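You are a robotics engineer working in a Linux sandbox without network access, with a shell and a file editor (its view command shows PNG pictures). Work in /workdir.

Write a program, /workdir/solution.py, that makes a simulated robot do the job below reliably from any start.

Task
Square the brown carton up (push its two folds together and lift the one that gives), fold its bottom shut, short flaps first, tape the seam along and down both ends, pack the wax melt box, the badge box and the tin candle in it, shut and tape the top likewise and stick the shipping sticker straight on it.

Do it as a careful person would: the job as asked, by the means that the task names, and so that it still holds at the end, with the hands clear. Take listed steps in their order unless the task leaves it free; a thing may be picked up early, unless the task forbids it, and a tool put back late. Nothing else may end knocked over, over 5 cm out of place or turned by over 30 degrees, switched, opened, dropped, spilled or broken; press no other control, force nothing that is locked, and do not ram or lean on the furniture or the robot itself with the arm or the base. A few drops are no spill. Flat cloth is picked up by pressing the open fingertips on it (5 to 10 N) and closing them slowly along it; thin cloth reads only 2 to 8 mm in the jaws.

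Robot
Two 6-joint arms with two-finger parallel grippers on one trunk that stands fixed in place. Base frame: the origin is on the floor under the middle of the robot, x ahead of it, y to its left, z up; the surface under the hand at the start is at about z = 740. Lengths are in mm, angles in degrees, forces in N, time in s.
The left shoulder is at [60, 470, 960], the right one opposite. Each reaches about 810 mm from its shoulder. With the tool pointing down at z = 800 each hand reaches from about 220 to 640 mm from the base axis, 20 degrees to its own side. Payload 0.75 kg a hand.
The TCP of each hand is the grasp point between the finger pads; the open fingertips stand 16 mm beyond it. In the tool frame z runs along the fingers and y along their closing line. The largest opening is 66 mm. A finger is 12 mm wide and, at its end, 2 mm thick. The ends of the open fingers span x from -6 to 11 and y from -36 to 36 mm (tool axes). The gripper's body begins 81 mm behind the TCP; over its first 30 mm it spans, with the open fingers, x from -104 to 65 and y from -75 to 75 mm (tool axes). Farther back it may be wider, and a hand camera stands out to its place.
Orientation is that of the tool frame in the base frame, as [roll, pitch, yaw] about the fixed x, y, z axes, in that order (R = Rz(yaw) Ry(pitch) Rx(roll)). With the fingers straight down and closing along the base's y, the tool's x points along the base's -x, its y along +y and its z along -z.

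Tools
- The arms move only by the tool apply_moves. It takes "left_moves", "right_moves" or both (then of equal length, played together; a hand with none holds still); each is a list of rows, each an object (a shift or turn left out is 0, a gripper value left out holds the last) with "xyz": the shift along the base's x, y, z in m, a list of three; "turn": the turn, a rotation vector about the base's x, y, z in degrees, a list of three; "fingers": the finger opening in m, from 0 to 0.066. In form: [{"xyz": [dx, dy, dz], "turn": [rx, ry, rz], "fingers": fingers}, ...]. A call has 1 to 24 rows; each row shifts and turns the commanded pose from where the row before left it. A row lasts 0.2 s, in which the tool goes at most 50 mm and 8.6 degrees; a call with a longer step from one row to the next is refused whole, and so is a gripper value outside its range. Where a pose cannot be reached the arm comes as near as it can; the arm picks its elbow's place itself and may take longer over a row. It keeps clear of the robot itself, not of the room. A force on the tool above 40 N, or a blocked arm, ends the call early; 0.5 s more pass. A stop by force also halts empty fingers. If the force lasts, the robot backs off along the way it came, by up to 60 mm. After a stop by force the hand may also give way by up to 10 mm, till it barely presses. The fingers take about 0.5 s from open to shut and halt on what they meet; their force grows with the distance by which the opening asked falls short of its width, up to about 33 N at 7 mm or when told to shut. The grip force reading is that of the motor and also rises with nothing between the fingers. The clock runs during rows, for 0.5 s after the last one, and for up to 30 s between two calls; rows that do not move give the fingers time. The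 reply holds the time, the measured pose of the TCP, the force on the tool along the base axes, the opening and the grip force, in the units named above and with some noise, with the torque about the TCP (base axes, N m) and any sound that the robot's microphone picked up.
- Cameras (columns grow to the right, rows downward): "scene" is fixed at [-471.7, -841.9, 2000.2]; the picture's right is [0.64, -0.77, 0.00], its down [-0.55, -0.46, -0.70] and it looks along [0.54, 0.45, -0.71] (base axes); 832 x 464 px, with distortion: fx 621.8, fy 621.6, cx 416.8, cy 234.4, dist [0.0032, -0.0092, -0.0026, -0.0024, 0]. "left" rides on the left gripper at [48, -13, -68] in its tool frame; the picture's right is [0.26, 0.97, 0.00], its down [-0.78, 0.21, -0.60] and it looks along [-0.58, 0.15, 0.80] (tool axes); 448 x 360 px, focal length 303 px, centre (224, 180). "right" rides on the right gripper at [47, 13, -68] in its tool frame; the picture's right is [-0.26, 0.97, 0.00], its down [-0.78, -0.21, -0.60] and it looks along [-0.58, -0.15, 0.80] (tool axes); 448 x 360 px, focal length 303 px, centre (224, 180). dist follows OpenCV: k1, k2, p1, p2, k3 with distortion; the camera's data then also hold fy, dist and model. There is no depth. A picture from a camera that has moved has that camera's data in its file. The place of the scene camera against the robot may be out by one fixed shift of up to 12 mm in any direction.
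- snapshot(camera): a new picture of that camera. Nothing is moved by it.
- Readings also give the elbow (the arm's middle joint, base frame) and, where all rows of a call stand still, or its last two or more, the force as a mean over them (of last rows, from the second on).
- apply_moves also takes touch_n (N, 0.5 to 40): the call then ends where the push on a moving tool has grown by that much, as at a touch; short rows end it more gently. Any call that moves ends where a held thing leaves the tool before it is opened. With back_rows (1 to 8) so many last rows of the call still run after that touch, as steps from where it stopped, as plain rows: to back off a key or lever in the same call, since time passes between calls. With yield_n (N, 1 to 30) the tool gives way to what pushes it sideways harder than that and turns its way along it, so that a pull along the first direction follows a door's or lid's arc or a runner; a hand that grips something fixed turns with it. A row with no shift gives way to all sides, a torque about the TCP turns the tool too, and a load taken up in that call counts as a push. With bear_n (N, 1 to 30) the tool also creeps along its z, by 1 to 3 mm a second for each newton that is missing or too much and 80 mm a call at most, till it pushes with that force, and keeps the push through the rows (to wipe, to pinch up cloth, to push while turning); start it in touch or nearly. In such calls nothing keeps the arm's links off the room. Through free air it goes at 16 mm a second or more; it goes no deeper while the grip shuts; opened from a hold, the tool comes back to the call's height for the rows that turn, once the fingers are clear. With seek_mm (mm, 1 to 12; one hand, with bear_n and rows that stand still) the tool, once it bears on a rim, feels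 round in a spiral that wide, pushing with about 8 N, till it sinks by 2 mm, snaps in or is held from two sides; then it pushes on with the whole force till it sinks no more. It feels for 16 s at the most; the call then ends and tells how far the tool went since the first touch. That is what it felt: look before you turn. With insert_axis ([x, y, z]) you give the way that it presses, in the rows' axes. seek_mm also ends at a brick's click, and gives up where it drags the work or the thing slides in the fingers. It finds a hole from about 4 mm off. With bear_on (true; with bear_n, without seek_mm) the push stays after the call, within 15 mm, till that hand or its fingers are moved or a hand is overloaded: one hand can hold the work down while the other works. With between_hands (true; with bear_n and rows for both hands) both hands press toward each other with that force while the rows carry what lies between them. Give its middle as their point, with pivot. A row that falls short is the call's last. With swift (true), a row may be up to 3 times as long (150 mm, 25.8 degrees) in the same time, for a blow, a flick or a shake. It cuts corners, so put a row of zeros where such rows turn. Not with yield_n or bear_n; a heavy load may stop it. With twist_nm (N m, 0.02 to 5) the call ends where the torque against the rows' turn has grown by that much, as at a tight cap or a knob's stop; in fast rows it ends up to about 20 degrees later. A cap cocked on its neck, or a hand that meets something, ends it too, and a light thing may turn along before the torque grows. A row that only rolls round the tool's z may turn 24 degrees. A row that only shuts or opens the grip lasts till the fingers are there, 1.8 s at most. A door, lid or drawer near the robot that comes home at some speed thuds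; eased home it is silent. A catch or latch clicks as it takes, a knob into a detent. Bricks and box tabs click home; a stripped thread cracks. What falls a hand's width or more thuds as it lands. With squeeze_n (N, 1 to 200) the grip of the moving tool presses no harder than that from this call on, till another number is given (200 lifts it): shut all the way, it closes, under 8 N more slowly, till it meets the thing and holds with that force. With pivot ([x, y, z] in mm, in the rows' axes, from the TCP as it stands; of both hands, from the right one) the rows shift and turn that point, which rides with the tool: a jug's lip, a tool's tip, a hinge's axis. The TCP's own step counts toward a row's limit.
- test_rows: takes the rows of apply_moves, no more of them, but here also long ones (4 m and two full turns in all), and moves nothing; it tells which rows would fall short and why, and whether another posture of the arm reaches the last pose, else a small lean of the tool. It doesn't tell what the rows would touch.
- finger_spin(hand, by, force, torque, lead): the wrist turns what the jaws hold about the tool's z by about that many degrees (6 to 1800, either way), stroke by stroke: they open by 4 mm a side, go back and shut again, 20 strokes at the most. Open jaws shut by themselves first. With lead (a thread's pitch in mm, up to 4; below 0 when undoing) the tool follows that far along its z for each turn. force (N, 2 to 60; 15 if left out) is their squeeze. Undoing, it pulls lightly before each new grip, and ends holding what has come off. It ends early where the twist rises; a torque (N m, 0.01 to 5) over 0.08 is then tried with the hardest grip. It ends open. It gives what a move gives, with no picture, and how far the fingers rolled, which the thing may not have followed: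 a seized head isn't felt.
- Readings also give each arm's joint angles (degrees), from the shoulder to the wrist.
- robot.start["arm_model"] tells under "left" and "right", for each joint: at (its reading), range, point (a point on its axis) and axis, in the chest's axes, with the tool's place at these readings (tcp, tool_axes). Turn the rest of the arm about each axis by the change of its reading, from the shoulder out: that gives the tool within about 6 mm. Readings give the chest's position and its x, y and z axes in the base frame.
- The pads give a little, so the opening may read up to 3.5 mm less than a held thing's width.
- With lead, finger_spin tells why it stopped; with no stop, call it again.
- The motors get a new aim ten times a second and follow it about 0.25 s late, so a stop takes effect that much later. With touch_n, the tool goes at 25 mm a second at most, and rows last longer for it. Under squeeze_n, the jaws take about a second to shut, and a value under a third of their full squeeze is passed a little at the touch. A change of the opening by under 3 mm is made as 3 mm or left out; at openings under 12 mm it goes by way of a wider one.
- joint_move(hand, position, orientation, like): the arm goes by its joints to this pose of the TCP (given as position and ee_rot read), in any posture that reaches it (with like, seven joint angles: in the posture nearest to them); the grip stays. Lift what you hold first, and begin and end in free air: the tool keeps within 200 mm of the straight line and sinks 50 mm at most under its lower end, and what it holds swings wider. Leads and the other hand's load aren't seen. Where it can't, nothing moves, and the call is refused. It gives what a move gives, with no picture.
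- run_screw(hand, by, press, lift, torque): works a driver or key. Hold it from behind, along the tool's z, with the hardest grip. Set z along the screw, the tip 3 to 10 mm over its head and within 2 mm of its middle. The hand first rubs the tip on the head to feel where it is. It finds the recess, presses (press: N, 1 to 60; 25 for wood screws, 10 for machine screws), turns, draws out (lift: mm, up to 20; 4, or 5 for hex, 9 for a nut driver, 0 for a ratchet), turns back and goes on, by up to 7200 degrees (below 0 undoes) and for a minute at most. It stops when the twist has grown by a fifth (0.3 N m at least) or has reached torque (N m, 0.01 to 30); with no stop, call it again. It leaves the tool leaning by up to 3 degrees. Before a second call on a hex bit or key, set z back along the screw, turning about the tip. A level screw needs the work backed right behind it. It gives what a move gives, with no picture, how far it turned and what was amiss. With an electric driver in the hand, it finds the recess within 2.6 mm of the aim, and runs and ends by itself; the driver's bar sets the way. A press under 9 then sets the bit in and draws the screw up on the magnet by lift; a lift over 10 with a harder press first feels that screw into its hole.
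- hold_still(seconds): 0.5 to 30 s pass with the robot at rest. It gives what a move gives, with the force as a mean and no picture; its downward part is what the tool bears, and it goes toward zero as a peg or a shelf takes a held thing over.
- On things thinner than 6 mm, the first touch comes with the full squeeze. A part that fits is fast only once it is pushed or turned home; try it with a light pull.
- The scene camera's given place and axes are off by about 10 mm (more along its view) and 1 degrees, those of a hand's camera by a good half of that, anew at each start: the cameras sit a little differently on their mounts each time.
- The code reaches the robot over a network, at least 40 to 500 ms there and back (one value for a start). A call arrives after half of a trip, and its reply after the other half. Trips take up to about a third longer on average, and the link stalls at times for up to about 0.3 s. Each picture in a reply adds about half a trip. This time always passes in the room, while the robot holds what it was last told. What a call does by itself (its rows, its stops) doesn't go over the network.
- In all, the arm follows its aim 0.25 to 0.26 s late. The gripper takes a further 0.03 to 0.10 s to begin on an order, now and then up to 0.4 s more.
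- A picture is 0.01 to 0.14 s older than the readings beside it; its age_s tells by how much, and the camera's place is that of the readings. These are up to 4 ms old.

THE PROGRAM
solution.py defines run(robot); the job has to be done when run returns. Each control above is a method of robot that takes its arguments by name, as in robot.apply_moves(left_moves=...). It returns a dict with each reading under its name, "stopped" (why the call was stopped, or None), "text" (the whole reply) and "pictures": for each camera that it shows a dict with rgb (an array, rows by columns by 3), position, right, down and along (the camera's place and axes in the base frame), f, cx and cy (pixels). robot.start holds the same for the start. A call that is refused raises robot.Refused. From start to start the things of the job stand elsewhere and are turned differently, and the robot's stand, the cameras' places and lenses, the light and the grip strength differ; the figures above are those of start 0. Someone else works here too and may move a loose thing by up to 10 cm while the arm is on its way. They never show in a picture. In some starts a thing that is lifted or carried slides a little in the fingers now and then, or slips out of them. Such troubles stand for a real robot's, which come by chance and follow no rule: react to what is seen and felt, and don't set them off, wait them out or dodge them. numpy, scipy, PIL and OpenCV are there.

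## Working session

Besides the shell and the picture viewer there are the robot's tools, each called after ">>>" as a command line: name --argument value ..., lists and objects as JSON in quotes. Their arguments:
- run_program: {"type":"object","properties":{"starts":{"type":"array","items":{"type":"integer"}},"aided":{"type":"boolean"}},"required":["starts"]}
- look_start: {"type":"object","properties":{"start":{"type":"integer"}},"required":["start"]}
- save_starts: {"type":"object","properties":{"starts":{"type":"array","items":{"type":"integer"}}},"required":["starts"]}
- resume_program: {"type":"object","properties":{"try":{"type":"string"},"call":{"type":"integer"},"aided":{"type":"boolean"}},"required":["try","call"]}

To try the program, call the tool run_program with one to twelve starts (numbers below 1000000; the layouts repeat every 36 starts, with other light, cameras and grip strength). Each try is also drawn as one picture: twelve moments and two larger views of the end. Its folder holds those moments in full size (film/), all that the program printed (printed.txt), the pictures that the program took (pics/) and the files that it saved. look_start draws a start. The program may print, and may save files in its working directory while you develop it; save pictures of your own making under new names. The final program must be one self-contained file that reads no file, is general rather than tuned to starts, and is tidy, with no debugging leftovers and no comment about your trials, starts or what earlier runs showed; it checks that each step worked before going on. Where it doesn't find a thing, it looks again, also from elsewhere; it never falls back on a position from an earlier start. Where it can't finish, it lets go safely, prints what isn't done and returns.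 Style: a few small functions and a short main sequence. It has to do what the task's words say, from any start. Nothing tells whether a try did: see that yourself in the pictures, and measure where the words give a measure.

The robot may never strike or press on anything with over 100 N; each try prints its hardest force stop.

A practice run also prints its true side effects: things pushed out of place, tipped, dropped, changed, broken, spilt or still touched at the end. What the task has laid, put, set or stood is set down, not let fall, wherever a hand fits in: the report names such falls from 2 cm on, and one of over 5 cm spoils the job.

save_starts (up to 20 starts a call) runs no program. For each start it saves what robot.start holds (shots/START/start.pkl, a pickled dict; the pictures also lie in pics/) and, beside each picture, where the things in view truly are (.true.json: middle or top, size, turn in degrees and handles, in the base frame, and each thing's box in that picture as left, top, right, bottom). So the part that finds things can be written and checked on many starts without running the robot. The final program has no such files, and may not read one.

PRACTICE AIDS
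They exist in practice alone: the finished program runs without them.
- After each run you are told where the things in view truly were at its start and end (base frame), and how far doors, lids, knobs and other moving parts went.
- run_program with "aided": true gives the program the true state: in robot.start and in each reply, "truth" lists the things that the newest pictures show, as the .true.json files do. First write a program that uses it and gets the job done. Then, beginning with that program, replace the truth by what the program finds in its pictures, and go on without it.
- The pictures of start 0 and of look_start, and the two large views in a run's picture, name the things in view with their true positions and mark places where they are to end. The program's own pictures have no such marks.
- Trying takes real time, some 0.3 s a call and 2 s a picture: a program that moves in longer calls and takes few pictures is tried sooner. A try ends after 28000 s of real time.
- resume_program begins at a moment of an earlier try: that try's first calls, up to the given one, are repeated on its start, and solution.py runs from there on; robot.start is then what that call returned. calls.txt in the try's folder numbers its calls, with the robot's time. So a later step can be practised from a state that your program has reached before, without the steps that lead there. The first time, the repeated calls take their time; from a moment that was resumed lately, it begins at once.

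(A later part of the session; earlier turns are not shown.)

View /workdir/view/a.png

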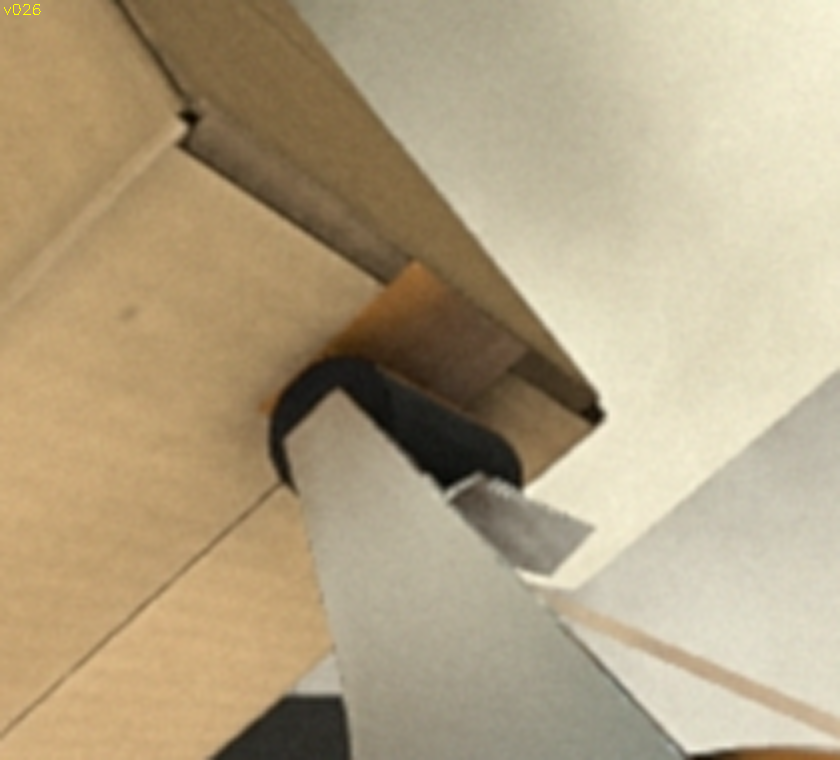

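```bash
cd /workdir && ls && wc -l tools/*.py && ls tools
```

```text
pics
runs
shots
solution.py
start0
tools
view
  256 tools/base.py
  115 tools/base_old.py
   30 tools/cal1.py
   40 tools/cal2.py
    9 tools/crop.py
   24 tools/e1.py
   17 tools/e10.py
   26 tools/e11.py
   14 tools/e12.py
   23 tools/e13.py
   18 tools/e14.py
   34 tools/e15.py
   43 tools/e16.py
   38 tools/e17.py
   29 tools/e18.py
   16 tools/e19.py
   22 tools/e2.py
   36 tools/e20.py
   12 tools/e21.py
   36 tools/e22.py
   19 tools/e23.py
   25 tools/e24.py
   33 tools/e25.py
   11 tools/e26.py
   33 tools/e27.py
   20 tools/e28.py
   14 tools/e29.py
   19 tools/e3.py
   11 tools/e30.py
   23 tools/e31.py
   21 tools/e32.py
   25 tools/e33.py
   15 tools/e34.py
   12 tools/e35.py
   16 tools/e36.py
   15 tools/e37.py
   13 tools/e38.py
   26 tools/e39.py
   24 tools/e4.py
   13 tools/e40.py
   21 tools/e41.py
   26 tools/e42.py
   18 tools/e43.py
   22 tools/e5.py
   29 tools/e6.py
   27 tools/e7.py
   15 tools/e8.py
   16 tools/e9.py
   21 tools/fric.py
   25 tools/fric2.py
   13 tools/kfit.py
   20 tools/layouts.py
   11 tools/o2.py
   19 tools/ortho.py
   14 tools/sheet.py
   23 tools/show.py
   58 tools/vis.py
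 1604 total
base.py
base_old.py
cal1.py
cal2.py
crop.py
e1.py
e10.py
e11.py
e12.py
e13.py
e14.py
e15.py
e16.py
e17.py
e18.py
e19.py
e2.py
e20.py
e21.py
e22.py
e23.py
e24.py
e25.py
e26.py
e27.py
e28.py
e29.py
e3.py
e30.py
e31.py
e32.py
e33.py
e34.py
e35.py
e36.py
e37.py
e38.py
e39.py
e4.py
e40.py
e41.py
e42.py
e43.py
e5.py
e6.py
e7.py
e8.py
e9.py
fric.py
fric2.py
kfit.py
layouts.py
lg
mk
o2.py
ortho.py
sheet.py
show.py
vis.py
```

```bash
cd /workdir && cat tools/base.py
```

```text
import numpy as np, cv2, json, time, pickle, base64
from scipy.spatial.transform import Rotation as Rot
np.set_printoptions(precision=1, suppress=True, linewidth=200)
UP=np.array([0,0,1.]); TABLE=740.
def A(*v): return np.array(v, float)
def unit(v): v=np.asarray(v,float); return v/np.linalg.norm(v)
def sind(a): return np.sin(np.radians(a))
def cosd(a): return np.cos(np.radians(a))
def rot(axis,deg): return Rot.from_rotvec(unit(axis)*np.radians(deg)).as_matrix()
def rotvec(R): return Rot.from_matrix(R).as_rotvec(degrees=True)
def frame(z, x=None, y=None):
    z=unit(z)
    if y is not None:
        y=unit(np.asarray(y,float)-z*np.dot(y,z)); x=np.cross(y,z)
    else:
        x=unit(np.asarray(x,float)-z*np.dot(x,z)); y=np.cross(z,x)
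    return np.c_[x,y,z]
DOWN=frame([0,0,-1],x=[-1,0,0])
SIDE={'left':1,'right':-1}
STIFF=A(72,380,300,30,115,30)
LIM=A([-175,175],[-104,70],[2,178],[-175,175],[-105,126],[-175,175])
def fk(h,q):
    """q: six angles as read (without the dummy third)."""
    s=SIDE[h]; Y=[0,1,0]; Z=[0,0,1]
    R=rot(Z,-s*q[0])@rot(Y,q[1]); p=A(60,470*s,960)+R@A(60,0,300); el=p
    R=R@rot(Y,q[2]); p=p+R@A(0,0,300); wr=p
    R=R@rot(Z,-s*q[3])@rot(Y,q[4])@rot(Z,-s*q[5])
    return p+R@A(0,0,200),R,el,wr
def ik(h,p,R):
    s=SIDE[h]; w=np.asarray(p)-200*R[:,2]-A(60,470*s,960)
    yaw=np.degrees(np.arctan2(w[1],w[0])); r=np.hypot(w[0],w[1]); d=np.linalg.norm(w); a=np.hypot(60,300)
    c=(d*d-a*a-300**2)/(2*a*300)
    if abs(c)>1: return []
    bend=np.degrees(np.arccos(c)); off=np.degrees(np.arctan2(60,300))
    up=np.degrees(np.arctan2(r,w[2])-np.arctan2(300*sind(bend),a+300*cosd(bend)))
    q2,q3=up-off,bend+off
    M=(rot([0,0,1],yaw)@rot([0,1,0],q2+q3)).T@R
    e=Rot.from_matrix(M).as_euler('ZYZ',degrees=True)
    wrap=lambda a:(a+180)%360-180
    return [A(-s*yaw,q2,q3,-s*e[0],e[1],-s*e[2]),A(-s*yaw,q2,q3,wrap(-s*e[0]+180),-e[1],wrap(-s*e[2]+180))]
def jac(h,q):
    p,R=fk(h,q)[:2]; J=np.zeros((6,6))
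    for i in range(6):
        d=np.zeros(6); d[i]=.01; p2,R2=fk(h,q+d)[:2]
        J[:3,i]=(p2-p)/1000/np.radians(.01); J[3:,i]=rotvec(R2@R.T)/.01
    return J
def margin(q): return min((q-LIM[:,0]).min(),(LIM[:,1]-q).min())
LOG=None
def log(*a):
    global LOG
    if LOG is None: LOG=open('log.txt','w')
    print(*a,file=LOG,flush=True)

def play_of(h,q):
    p,R,el,wr=fk(h,q); r=np.hypot(*((p+wr)/2-A(60,470*SIDE[h],0))[:2])/1000
    return A(0,2.4*r,.4,0,0,0),A(.12,.33+1.05*r,.3,.2,.25,.12)
def near_ik(h,p,R,q):
    S=ik(h,p,R)
    if not S: raise ValueError(f'out of reach {h} {p}')
    return min(S,key=lambda s:np.abs(s-q).sum())
def between(a,b,t): return a[0]+(b[0]-a[0])*t,Rot.from_rotvec(rotvec(b[1]@a[1].T)*t,degrees=True).as_matrix()@a[1]
def apart(a,b,step,turn): return int(max(1,np.ceil(max(np.linalg.norm(b[0]-a[0])/step,np.linalg.norm(rotvec(b[1]@a[1].T))/turn)-1e-6)))
class Bot:
    """Poses are those of the point between the fingertips."""
    def __init__(s, robot):
        s.r=robot; s.last=robot.start; s.n=0; s.hist=[]; s.shots=[]; s.T={}; s.note(robot.start)
        s.tool={h:A(0,0,16) for h in SIDE}; s.load={h:(0,np.zeros(3)) for h in SIDE}; s.aim={}; s.push={}; s.goal={}; s.qd={}; s.way={}; s.bias={}; s.anchor={}; s.run={}
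        for h in SIDE: s.bias[h]=np.zeros(6); s.sync(h)
        s.states={}
        if STATE: s.__dict__.update(pickle.loads(base64.b64decode(STATE)))
    def keep(s):
        s.states[round(s.last['time'],1)]=pickle.dumps({k:v for k,v in s.__dict__.items() if k not in('r','last','n','hist','shots','states','T')})
        pickle.dump(s.states,open('states.pkl','wb'))
    def sync(s,h):
        s.push[h]=np.zeros(3); q=s.q(h); s.qd[h]=q; s.anchor[h]=q.copy(); s.way[h]=np.zeros(6); s.run[h]=np.zeros(6); s.goal[h]=s.pose(h)
        s.aim[h]=fk(h,q-play_of(h,q)[0]-s.bias[h])[:2]
    def note(s,r):
        for t in r.get('truth') or []: s.T[t['name'].replace('brown carton ','')]=t
    def tcp(s,h): return np.array(s.last[h+'_position'],float), Rot.from_euler('xyz',s.last[h+'_ee_rot'],degrees=True).as_matrix()
    def pose(s,h): p,R=s.tcp(h); return p+16*R[:,2],R
    def at(s,h): return s.pose(h)[0]
    def q(s,h): return near_ik(h,*s.tcp(h),np.delete(s.last[h+'_joint angles'],2))
    def force(s,h): return np.array(s.last[h+'_contact_force'])
    def snap(s,cam,tag=''):
        r=s.r.snapshot(camera=cam); s.n+=1; s.note(r)
        pic=r['pictures'][cam]
        s.shots.append(dict(n=s.n,cam=cam,tag=tag,pic={k:v for k,v in pic.items() if k!='rgb'},last={k:v for k,v in s.last.items() if k not in('pictures','truth','text')},truth=r.get('truth')))
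        cv2.imwrite(f'v{s.n:03d}_{cam}.png',pic['rgb'][...,::-1])
        pickle.dump(s.shots,open('shots.pkl','wb'))
        tr={t['name'].replace('brown carton ',''):t for t in r.get('truth') or []}
        sh=lambda n:''.join(w[0] for w in n.split())
        c=tr.get('brown carton')
        log(f'  [{s.n}] snap',cam,tag,' '.join(sorted(f"{sh(n)}={t['now']:.0f}" for n,t in tr.items() if 'now' in t)), (c['centre'],c['yaw'],c['tilt']) if c else '')
        return pic
    def command(s,h,pose,F):
        q=near_ik(h,pose[0]-16*pose[1][:,2],pose[1],s.qd[h]); d=q-s.anchor[h]; m=np.abs(d)>.1
        s.run[h]=np.where(m,np.where(np.sign(d)==s.way[h],s.run[h],0)+np.abs(d),s.run[h])
        s.way[h]=np.where(m,np.sign(d),s.way[h]); s.anchor[h]=np.where(m,q,s.anchor[h]); s.qd[h]=q
        sag,hw=play_of(h,q)
        W=s.load[h][0]*UP; M=(np.cross(pose[1]@s.tool[h],F)+np.cross(pose[1]@s.load[h][1],W))/1000
        give=np.degrees(jac(h,q).T@np.r_[F+W,M]/STIFF) if F.any() or W.any() else 0
        return fk(h,q-sag-s.bias[h]+hw*s.way[h]+give)[:2]
    def play(s,paths,step=40,turn=7,tag='',free=False,quiet=False,**kw):
        rows={h:[] for h in paths}
        for i in range(len(next(iter(paths.values())))):
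            to={h:(np.asarray(paths[h][i][0],float),paths[h][i][1]) for h in paths}
            F={h:np.asarray(paths[h][i][3],float) if len(paths[h][i])>3 else np.zeros(3) for h in paths}
            n=max(max(apart(s.goal[h],to[h],step,turn),int(np.linalg.norm(F[h]-s.push[h])/3)) for h in paths)
            for k in range(1,n+1):
                aim={h:s.command(h,between(s.goal[h],to[h],k/n),s.push[h]+(F[h]-s.push[h])*k/n) for h in paths}
                m=max(apart(s.aim[h],aim[h],49,8.4) for h in paths)
                for h in paths:
                    row={'xyz':list((aim[h][0]-s.aim[h][0])/m/1000),'turn':list(rotvec(aim[h][1]@s.aim[h][1].T)/m)}
                    if len(paths[h][i])>2 and paths[h][i][2] is not None: row['fingers']=paths[h][i][2]/1000
                    rows[h]+=[row]*m; s.aim[h]=aim[h]
            s.goal.update(to); s.push.update(F)
        for i in range(0,len(next(iter(rows.values()))),24):
            s.last=s.r.apply_moves(**{h+'_moves':rows[h][i:i+24] for h in rows},**kw); s.n+=1
            st=s.last['stopped'] or ('short' if 'out of reach' in s.last['text'] else None)
            if st: break
        for h in paths: s.hist.append((h,s.aim[h],s.tcp(h),s.q(h),s.force(h),np.array(s.last[h+'_ft_torque']),st,tag))
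        extra=[l for l in s.last['text'].split('\n') if not l.startswith(('left_','right_','chest','time','stops so')) and 'joints allow' not in l]
        for h in paths:
            p,R=s.pose(h)
            if not quiet or st: log(f'[{s.n}]',tag,h[0],p,'e',p-s.goal[h][0],'F',np.round(s.force(h)).astype(int),'op',s.last[h+'_opening'],'q',np.round(s.q(h)).astype(int))
            if st: s.sync(h)
            elif free: s.bias[h]+=.7*(s.q(h)-s.qd[h])*(s.run[h]>.8)
        if st and 'measured one' in s.last['text']:
            for h in SIDE: s.sync(h)
        if extra: log('    ',' | '.join(extra)[:300])
        s.keep()
        return st
    def go(s,h,p=None,R=None,f=None,F=(0,0,0),**kw):
        return s.play({h:[(s.goal[h][0] if p is None else p,s.goal[h][1] if R is None else R,f,F)]},**kw)
    def by(s,h,d,**kw): return s.go(h,s.goal[h][0]+d,**kw)
    def grip(s,h,f,n=4,**kw): return s.play({h:[(*s.goal[h],f)]*n},tag='grip',**kw)
    def trim(s,h,tol=1.2,axis=None,n=3):
        for i in range(n):
            e=s.at(h)-s.goal[h][0]
            if (np.linalg.norm(e) if axis is None else abs(e@axis))<tol: break
            d=s.qd[h]-s.q(h); m=np.abs(d)>.12
            s.bias[h]-=np.where(m&(np.sign(d)==s.way[h]),d*.8,0); s.way[h]=np.where(m,np.sign(d),s.way[h])
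            s.go(h,tag='trim',quiet=True)
        log('   trim',h[0],i,s.at(h)-s.goal[h][0])
    def feel(s,h,d,reach,lag=3.5,step=2):
        d=unit(d)
        for i in range(int(reach/step)):
            if s.by(h,step*d,quiet=True): break
            if (s.goal[h][0]-s.at(h))@d>lag: break
        log(f'[{s.n}] feel',h[0],s.at(h),'e',s.at(h)-s.goal[h][0],'F',s.force(h))
        return s.at(h)
    def touch(s,hs,d,reach,step=1):
        """small steps along d until each hand stalls under a growing force; where they stand then"""
        d=unit(d); seen={h:[(s.at(h)@d,-s.force(h)@d)] for h in hs}; out={}
        for i in range(int(reach/step)):
            go=[h for h in hs if h not in out]
            if not go: break
            st=s.play({h:[(s.goal[h][0]+d*step,s.goal[h][1])] for h in go},quiet=True)
            for h in go:
                seen[h].append((s.at(h)@d,-s.force(h)@d)); x,f=np.array(seen[h]).T
                rise=f[-1]-np.median(f[:-2]) if i>1 else 0
                if st or rise>14 or rise>5.5 and x[-1]-x[-3]<.6*step:
                    out[h]=s.at(h); log(f'[{s.n}] touch',h[0],s.at(h),np.diff(x)[-6:],f[-6:])
        return out
    def jump(s,h,p,R,like=None):
        q=near_ik(h,p-16*R[:,2],R,s.qd[h] if like is None else like); a=fk(h,q-play_of(h,q)[0])[:2]
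        s.last=s.r.joint_move(hand=h,position=list(a[0]),orientation=list(Rot.from_matrix(a[1]).as_euler('xyz',degrees=True)),like=list(np.insert(q,2,0))); s.n+=1
        s.bias[h]=np.zeros(6); s.sync(h); s.aim[h]=a
        log(f'[{s.n}] jump',h,s.at(h),'e',s.at(h)-p,'q',np.round(s.q(h)).astype(int),s.last['stopped'] or ''); s.keep()
def best(h,p,Rs):
    sc=[max([margin(q) for q in ik(h,p-16*R[:,2],R)[:1]] or [-99]) for R in Rs]; log('margins',np.round(sc)); return Rs[int(np.argmax(sc))]
def view_pose(h,at,look,d,roll):
    s=SIDE[h]; look=unit(look); C=frame(look,x=roll)
    M=np.c_[unit([0.26*s,0.97,0]),unit([-.78,.21*s,-.6]),unit([-.58,.15*s,.8])]
    R=Rot.from_matrix(C@M.T).as_matrix(); p=at+d*.12*C[:,1]-d*look-R@A(48,-13*s,-68)
    return p+16*R[:,2],R
def look(b,h,at,lk,d,tag=''):
    c=[]
    for r in range(0,360,15):
        p,R=view_pose(h,at,lk,d,A(cosd(r),sind(r),.3*cosd(r+40)))
        S=ik(h,p-16*R[:,2],R)
        if S and p[2]>815 and (p-216*R[:,2])[2]>900 and (p-216*R[:,2])[0]>190: c.append((min(margin(S[0]),30)-abs(S[0][3])*.1-abs(S[0][5])*.03,r,p,R,S[0]))
    if not c: log('no view'); return
    _,r,p,R,q=max(c,key=lambda x:x[0]); b.jump(h,p,R,like=q); return b.snap(h,tag)
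def gunR(d,al):
    X=-d*cosd(al)-UP*sind(al); Y=-d*sind(al)+UP*cosd(al); return np.c_[X,Y,np.cross(X,Y)]
def gun_grasp(lean=0,sx=1,gx=-185):
    return A(gx,33.5,-15),frame(A(sind(lean),0,-cosd(lean)),x=A(sx,0,0))
def held(G,p,R): return p+R@G[0],R@G[1]
def truth_box(b,snap='scene',tag=''):
    """body frame of the carton: origin in the middle of the front wall's inner face; axes u,v,n"""
    b.T={}; T=b.T
    for cam in [snap]+[c for c in ('scene','right','left') if c!=snap]:
        b.snap(cam,tag)
        if any(n in T for n in ('left wall','right wall','back wall')) and sum('flap' in n for n in T)>=3: break
    else:
        log('   box not seen'); return getattr(b,'B',None)
    th=[T[n]['now'] if n!='back wall' else 180-T[n]['now'] for n in ('left wall','right wall','back wall') if n in T][0]
    e=A(cosd(th),0,sind(th)); H=[A(-105,0,0),A(105,0,0),A(105,0,0)+150*e,A(-105,0,0)+150*e]; M=[];W=[]; fl={}
    for k,n in enumerate(['front','right','back','left']):
        d=unit(H[(k+1)%4]-H[k]); c=(H[k]+H[(k+1)%4])/2+1.75*np.cross([0,1,0],d); key='brown carton' if k==0 else n+' wall'
        if key in T: M.append(c); W.append(T[key]['centre'])
        for end,sg in (('top',1),('bottom',-1)):
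            t=T.get(f'{n} {end} flap')
            if t: M.append(c+sg*A(0,(51,47)[k%2],0)); W.append(t['pivot']); fl[n+' '+end]=t['now']
    M=np.array(M);W=np.array(W); R=Rot.align_vectors(W-W.mean(0),M-M.mean(0))[0].as_matrix(); o=W.mean(0)-R@M.mean(0)
    c=o+R@(75*e)
    log('   box o',o,'c',c,'u az %.1f'%np.degrees(np.arctan2(R[1,0],R[0,0])),'uz %.2f vz %.2f'%(R[2,0],R[2,1]),'th',th)
    b.B=dict(o=o,R=R,th=th,c=c,flaps=fl); return b.B
def az(a): return A(cosd(a),sind(a),0)

def trace(h,poses,q=None):
    """smallest joint margin along the poses, and the joint path, for the better wrist branch"""
    out=[]
    for q0 in (ik(h,poses[0][0]-16*poses[0][1][:,2],poses[0][1]) if q is None else [q]):
        Q=[q0]
        for a,c in zip(poses,poses[1:]):
            n=apart(a,c,30,10)
            for k in range(1,n+1):
                p,R=between(a,c,k/n); S=ik(h,p-16*R[:,2],R)
                if not S: Q.append(LIM[:,1]+99); break
                S=[Q[-1]+(x-Q[-1]+180)%360-180 for x in S]; Q.append(min(S,key=lambda x:np.abs(x-Q[-1]).sum()))
        out.append((min(margin(x) for x in Q),np.array(Q)))
    return max(out,key=lambda x:x[0]) if out else (-999,None)

GG=gun_grasp(0,-1,-191)
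def gun_in_hand(b):
    b.tool['right']=GG[1].T@(-GG[0])+A(0,0,16); b.load['right']=(4,GG[1].T@(A(-115,50,0)-GG[0])+A(0,0,16))
def gunlog(b,cam='scene'):
    b.T={}; b.snap(cam); t=b.T.get('red tape gun')
    p,R=b.pose('right'); Rg=R@GG[1].T; o=p-Rg@GG[0]
    log('   read roller',o,'centre',o+Rg@A(-141.5,50.5,0),'X',Rg[:,0]*100)
    if t: log('   true centre',t['centre'],'X',unit(np.array(t['centre'])-t['handles'][0])*100 if 'handles' in t else '',t['yaw'],t['tilt'],[(k,v) for k,v in t.items() if k not in('name','centre','size','yaw','tilt','foot_top_z','handles','box')])
    for n,t in b.T.items():
        if 'tape' in n and 'gun' not in n: log('   ',t)
GUNPTS=np.array([[x,y,z] for z in (-29,27) for x,y in [(12.5*cosd(a),12.5*sind(a)) for a in range(0,360,30)]+[(-108.5+53.5*cosd(a),59.5+53.5*sind(a)) for a in range(0,360,30)]]+[[-187,18,-29],[-187,72,-29],[-294,33,-15]])
def raise_path(G,o,Rg,Rup,shift=np.zeros(3),n=10):
    """hand poses that raise the lying gun (roller at o) with its lowest point on the table"""
    out=[]; g0=o+Rg@G[0]
    for t in np.linspace(0,1,n+1):
        R=between((o,Rg),(o,Rup),t)[1]; r=g0+shift*t-R@G[0]
        r[2]=TABLE-(GUNPTS@R.T)[:,2].min()+2*min(1,t*4)+30*max(0,t-.6)/.4
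        out.append(held(G,r,R))
    return out
def true_gun(t,Rg):
    from scipy.optimize import least_squares
    hv=np.array(t['handles'][0])-t['centre']
    def f(x):
        R=Rot.from_rotvec(x,degrees=True).as_matrix()@Rg
        return np.r_[R@A(-89,-17,0)-hv,np.degrees(np.arccos(R[2,2]))-t['tilt'],x*.1]
    R=Rot.from_rotvec(least_squares(f,np.zeros(3)).x,degrees=True).as_matrix()@Rg
    return t['centre']+R@A(141.5,-50.5,0),R
def see_gun(b,cams=('left','scene','right')):
    for cam in cams:
        b.T={}; b.snap(cam); t=b.T.get('red tape gun')
        if t: return true_gun(t,b.pose('right')[1]@GG[1].T)
```

```bash
cd /workdir && for f in 39 40 41 42 43; do echo "--- e$f"; cat tools/e$f.py; done; cat tools/mk tools/lg; ls runs | tail -8; ls runs/061_start33 | head -30; ls start0 start0/*
```

```text
--- e39
GG=gun_grasp(0,-1,-185); GG=(GG[0]+A(0,0,-4),GG[1])
def run(robot):
    global GG
    b=Bot(robot); B=truth_box(b)
    u=unit(B['R'][:,0]*A(1,1,0)); w=np.cross(UP,u); c=B['c']*A(1,1,0)+920.5*UP
    Rg=rot(UP,7); o=A(456,-646,769)+Rg@A(141.5,-50.5,0); p,R=held(GG,o,Rg)
    b.go('right',A(400,-400,1040),DOWN,50); b.jump('right',p+200*UP,R)
    b.go('right',p+60*UP,R,50,free=True)
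    b.go('right',p+30*UP,R,50,free=True); b.go('right',p,R,50,step=15,free=True)
    b.grip('right',0,6); gun_in_hand(b)
    P=raise_path(GG,o,Rg,gunR(-az(-55),80),shift=A(40,120,0))
    b.play({'right':P[1:4]},step=20,turn=5,tag='raise'); gunlog(b,'right')
    if b.play({'right':P[4:]},step=20,turn=5,tag='raise') or b.last['right_opening']<10: gunlog(b,'right'); return
    if b.go('right',*held(GG,c+150*u-170*w-20*UP,gunR(-az(-25),90)),free=True,tag='upright'): return
    la=rot(UP,150)@u; RL=frame(-la*sind(40)-UP*cosd(40),x=la)
    b.go('left',c-40*u+130*UP,RL,66,free=True)
    b.go('left',c-40*u+60*UP,RL,66,free=True)
    b.go('left',c-40*u+3*UP,F=-8*UP,step=8)
    b.go('left',F=-16*UP); B=truth_box(b)
    u=unit(B['R'][:,0]*A(1,1,0)); w=np.cross(UP,u); c=B['c']*A(1,1,0)+920.5*UP
    G=lambda a,z,al,F=(0,0,0):(*held(GG,c+a*u+z*UP,gunR(-u,al)),None,F)
    b.play({'right':[G(150,-20,88)]},free=True); b.play({'right':[G(150,-55,88)]},free=True);  b.play({'right':[G(140,-50,88)]},free=True,step=5)
    for i in range(2):
        o,Rg=see_gun(b); p,R=b.pose('right'); GG=(Rg.T@(p-o),Rg.T@R); log('GG',GG[0],rotvec(GG[1]@gun_grasp(0,-1)[1].T),'roller',A((o-c)@u,(o-c)@w,(o-c)[2]))
        b.play({'right':[G(135-i*4,-50,88)]},free=True,step=5)
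    b.GG=GG; b.box=u,w,c; b.keep()
--- e40
def run(robot):
    global GG
    b=Bot(robot); GG=b.GG; u,w,c=b.box
    G=lambda a,z,al,F=(0,0,0):(*held(GG,c+a*u+z*UP,gunR(-u,al)),None,F)
    loc=lambda o:A((o-c)@u,(o-c)@w,(o-c)[2])
    def mv(*P,tag='',step=5,see=True,**kw):
        b.play({'right':list(P)},step=step,turn=3,quiet=True,**kw); p,R=b.pose('right'); o=p-R@GG[1].T@GG[0]
        t=see_gun(b) if see else None
        log(b.n,tag,'read',loc(o),'true',loc(t[0]) if t else '','F',b.force('right'),'Mz %.2f'%(R[:,2]@b.last['right_ft_torque']))
    nY=lambda al:-gunR(-u,al)[:,1]
    mv(G(120.5,-50,88,3*nY(88)),see=0); mv(G(120.5,-50,88,5*nY(88)))
    for a,z,al in ((120.5,-35,88),(120.5,-20,86),(120.5,-10,74),(120.5,0,62),(117,8.5,52),(108.5,12,45),(95,12,45)): mv(G(a,z,al,5*nY(al)),tag=f'{a} {z} {al}')
    mv(G(85,8,45,-8*UP)); mv(G(75,8,45,-10*UP)); truth_box(b)
--- e41
GG=gun_grasp(0,-1,-185); GG=(GG[0]+A(0,0,-4),GG[1])
def run(robot):
    b=Bot(robot); b.go('left',A(300,300,1050))
    for cyc in range(3):
        b.tool['right']=A(0,0,16); b.load['right']=(0,np.zeros(3))
        t=b.T.get('red tape gun')
        if not t: b.go('right',A(400,-450,1050),DOWN,66); b.snap('right'); t=b.T.get('red tape gun')
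        if not t or t['tilt']>10: print('gun',t); return
        Rg=rot(UP,t['yaw']); o=A(*t['centre'])+Rg@A(141.5,-50.5,0); p,R=held(GG,o,Rg)
        b.go('right',p+200*UP,R,50,free=True); b.T={}; b.snap('right'); t=b.T.get('red tape gun',t)
        Rg=rot(UP,t['yaw']); o=A(*t['centre'])+Rg@A(141.5,-50.5,0); p,R=held(GG,o,Rg)
        b.go('right',p+30*UP,R,50,free=True); b.go('right',p,R,50,step=15,free=True)
        b.grip('right',0,6); gun_in_hand(b); t0=b.last['time']
        P=raise_path(GG,o,Rg,gunR(-az(-55),80),shift=A(0,0,0))
        far=held(GG,A(520,-250,900),gunR(-az(-25),90)); near=held(GG,A(350,-200,930),gunR(-az(-25),45))
        for tag,path,step in (('raise',P[1:],20),('carry',[far,near,far,P[-1]],40),('lay',P[::-1],20)):
            st=b.play({'right':path},step=step,turn=5,tag=tag)
            if st: print(cyc,tag,st,'%.0f s'%(b.last['time']-t0)); break
            r=see_gun(b,('right',))
            if r: p,R=b.pose('right'); print(cyc,tag,r[1].T@(p-r[0])-GG[0],rotvec(r[1].T@R@GG[1].T))
        b.grip('right',50); b.by('right',100*UP); b.go('right',A(400,-450,1050),DOWN,66); b.T={}; b.snap('right'); b.snap('scene')
--- e42
def pick(b,h,name):
    t=b.T[name]; c=A(*t['centre']); Rs=[frame(-UP,x=az(t['yaw']+k)) for k in (0,180)]
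    R=max(Rs,key=lambda R:trace(h,[b.goal[h],(c+150*UP,R)],b.q(h))[0]); p=c-10*UP
    b.go(h,p+120*UP,R,66,free=True); b.go(h,p+40*UP,free=True); b.go(h,p,step=15,free=True); b.grip(h,0,8,squeeze_n=12); b.by(h,200*UP,step=25)
def run(robot):
    b=Bot(robot); rng=np.random.default_rng(1); D=[]
    b.go('right',A(350,-400,1000)); b.snap('scene'); b.snap('left')
    pick(b,'left','badge box'); b.go('left',A(300,-15,900),frame(-UP,x=az(135))); b.go('left',A(300,-15,756),step=20); b.grip('left',66); b.by('left',150*UP); b.snap('left')
    b.go('left',A(350,280,950)); b.snap('left'); b.snap('scene')
    pick(b,'left','wax melt box'); pick(b,'right','badge box')
    names={'left':'wax melt box','right':'badge box'}
    for i in range(40):
        to={}
        for h,s in SIDE.items():
            while True:
                p=A(rng.uniform(280,540),s*rng.uniform(170,520),rng.uniform(900,1080)); L=0 if i<6 else rng.uniform(0,90); a=az(rng.uniform(0,360))
                R=frame(a*sind(L)-UP*cosd(L),x=rng.normal(size=3)); wr=p-216*R[:,2]
                if wr[0]<230 or wr[0]>560 or s*wr[1]<130 or wr[2]<1000: continue
                m,Q=trace(h,[b.goal[h],(p,R)],b.q(h))
                if m>12 and np.abs(np.diff(Q,axis=0)).max()<22 and min(fk(h,q)[3][0] for q in Q)>200: break
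            to[h]=[(p,R)]
        st=b.play(to,quiet=True)
        for h in SIDE:
            r=robot.snapshot(camera=h); t=[t for t in r['truth'] if t['name']==names[h]]
            D.append(dict(h=h,tcp=b.tcp(h),q=b.q(h),way=b.way[h].copy(),t=t[0] if t else None,st=st,op=b.last[h+'_opening'],pic={k:v for k,v in r['pictures'][h].items() if k!='rgb'},truth=r['truth']))
    pickle.dump(D,open('D.pkl','wb'))
--- e43
def run(robot):
    global GG
    b=Bot(robot); GG=b.GG; u,w,c=b.box
    G=lambda a,z,al,F=(0,0,0):(*held(GG,c+a*u+z*UP-4*w,gunR(-u,al)),None,F)
    loc=lambda o:A((o-c)@u,(o-c)@w,(o-c)[2])
    def mv(*P,tag='',step=5,see=True,**kw):
        b.play({'right':list(P)},step=step,turn=3,quiet=True,**kw); p,R=b.pose('right'); o=p-R@GG[1].T@GG[0]
        t=see_gun(b) if see else None
        log(b.n,tag,'read',loc(o),'true',loc(t[0]) if t else '','F',b.force('right'),'Mz %.2f'%(R[:,2]@b.last['right_ft_torque']),'op',b.last['right_opening'])
    nY=lambda al:-gunR(-u,al)[:,1]
    for F in (3,5,6,7,8,9,10,11,12,14,16):
        mv(G(120.5,-50,90,F*nY(90)),tag=f'F{F}',see=F%2)
        if 'rip' in b.last['text']: break
    F+=1
    for a,z,al in ((120.5,-35,90),(120.5,-20,88),(120.5,-10,80),(120.5,0,72),(117,8.5,66),(108.5,12,64)): mv(G(a,z,al,F*nY(al)*min(1,(a-90)/30)-UP*np.interp(a,[108,120],[8,0])),tag=f'{a} {z} {al}')
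    mv(G(95,8,64,-10*UP)); mv(G(75,8,64,-10*UP)); mv(G(60,8,64,-10*UP)); truth_box(b)
    b.go('left',F=(0,0,0)); b.by('left',A(-30,20,40),step=10); b.by('left',A(0,200,30))
    look(b,'left',c+108*u-20*UP,A(-.35,-1,-.55),230)
#!/usr/bin/env python3
# usage: mk eN [run call]  builds solution.py, with the Bot's state at that call of that run
import sys,glob,pickle,base64,os
st=None
if len(sys.argv)>2:
    d=glob.glob(f'/workdir/runs/{sys.argv[2]}*')[0]; L=[l.split() for l in open(d+'/calls.txt') if l[0].isdigit()]
    call=int(sys.argv[3]) if len(sys.argv)>3 else int(L[-1][0]); t=float([l for l in L if int(l[0])==call][0][1])
    nxt=[float(l[1]) for l in L if int(l[0])>call]
    S=pickle.load(open(d+'/states.pkl','rb')); k=max(x for x in S if x<=t+.25); print('call',call,'time',t,'state of',k); st=base64.b64encode(S[k]).decode()
open('/workdir/solution.py','w').write(f'STATE={st!r}\n'+open('/workdir/tools/base.py').read()+'\n'+open(f'/workdir/tools/{sys.argv[1]}.py').read())
#!/bin/bash
cat $(ls -d /workdir/runs/${1}* | tail -1)/log.txt | tr -s ' ' | sed 's/\[ /[/g; s/the commanded pose now.*got//; s/the force on the tool changed by as much as was asked/TOUCH/'
056_start22
056_start35
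056_start8
057_start16
058_start16
059_start33
060_start33
061_start33
calls.txt
film
film.png
log.txt
pics
printed.txt
shots.pkl
solution.py
states.pkl
v002_left.png
v004_left.png
v006_left.png
v008_left.png
v010_left.png
v012_left.png
v014_left.png
v016_left.png
v018_left.png
v020_left.png
v021_scene.png
v026_left.png
start0:
pics

start0/pics:
000_left.json
000_left.png
000_right.json
000_right.png
000_scene.json
000_scene.png
```

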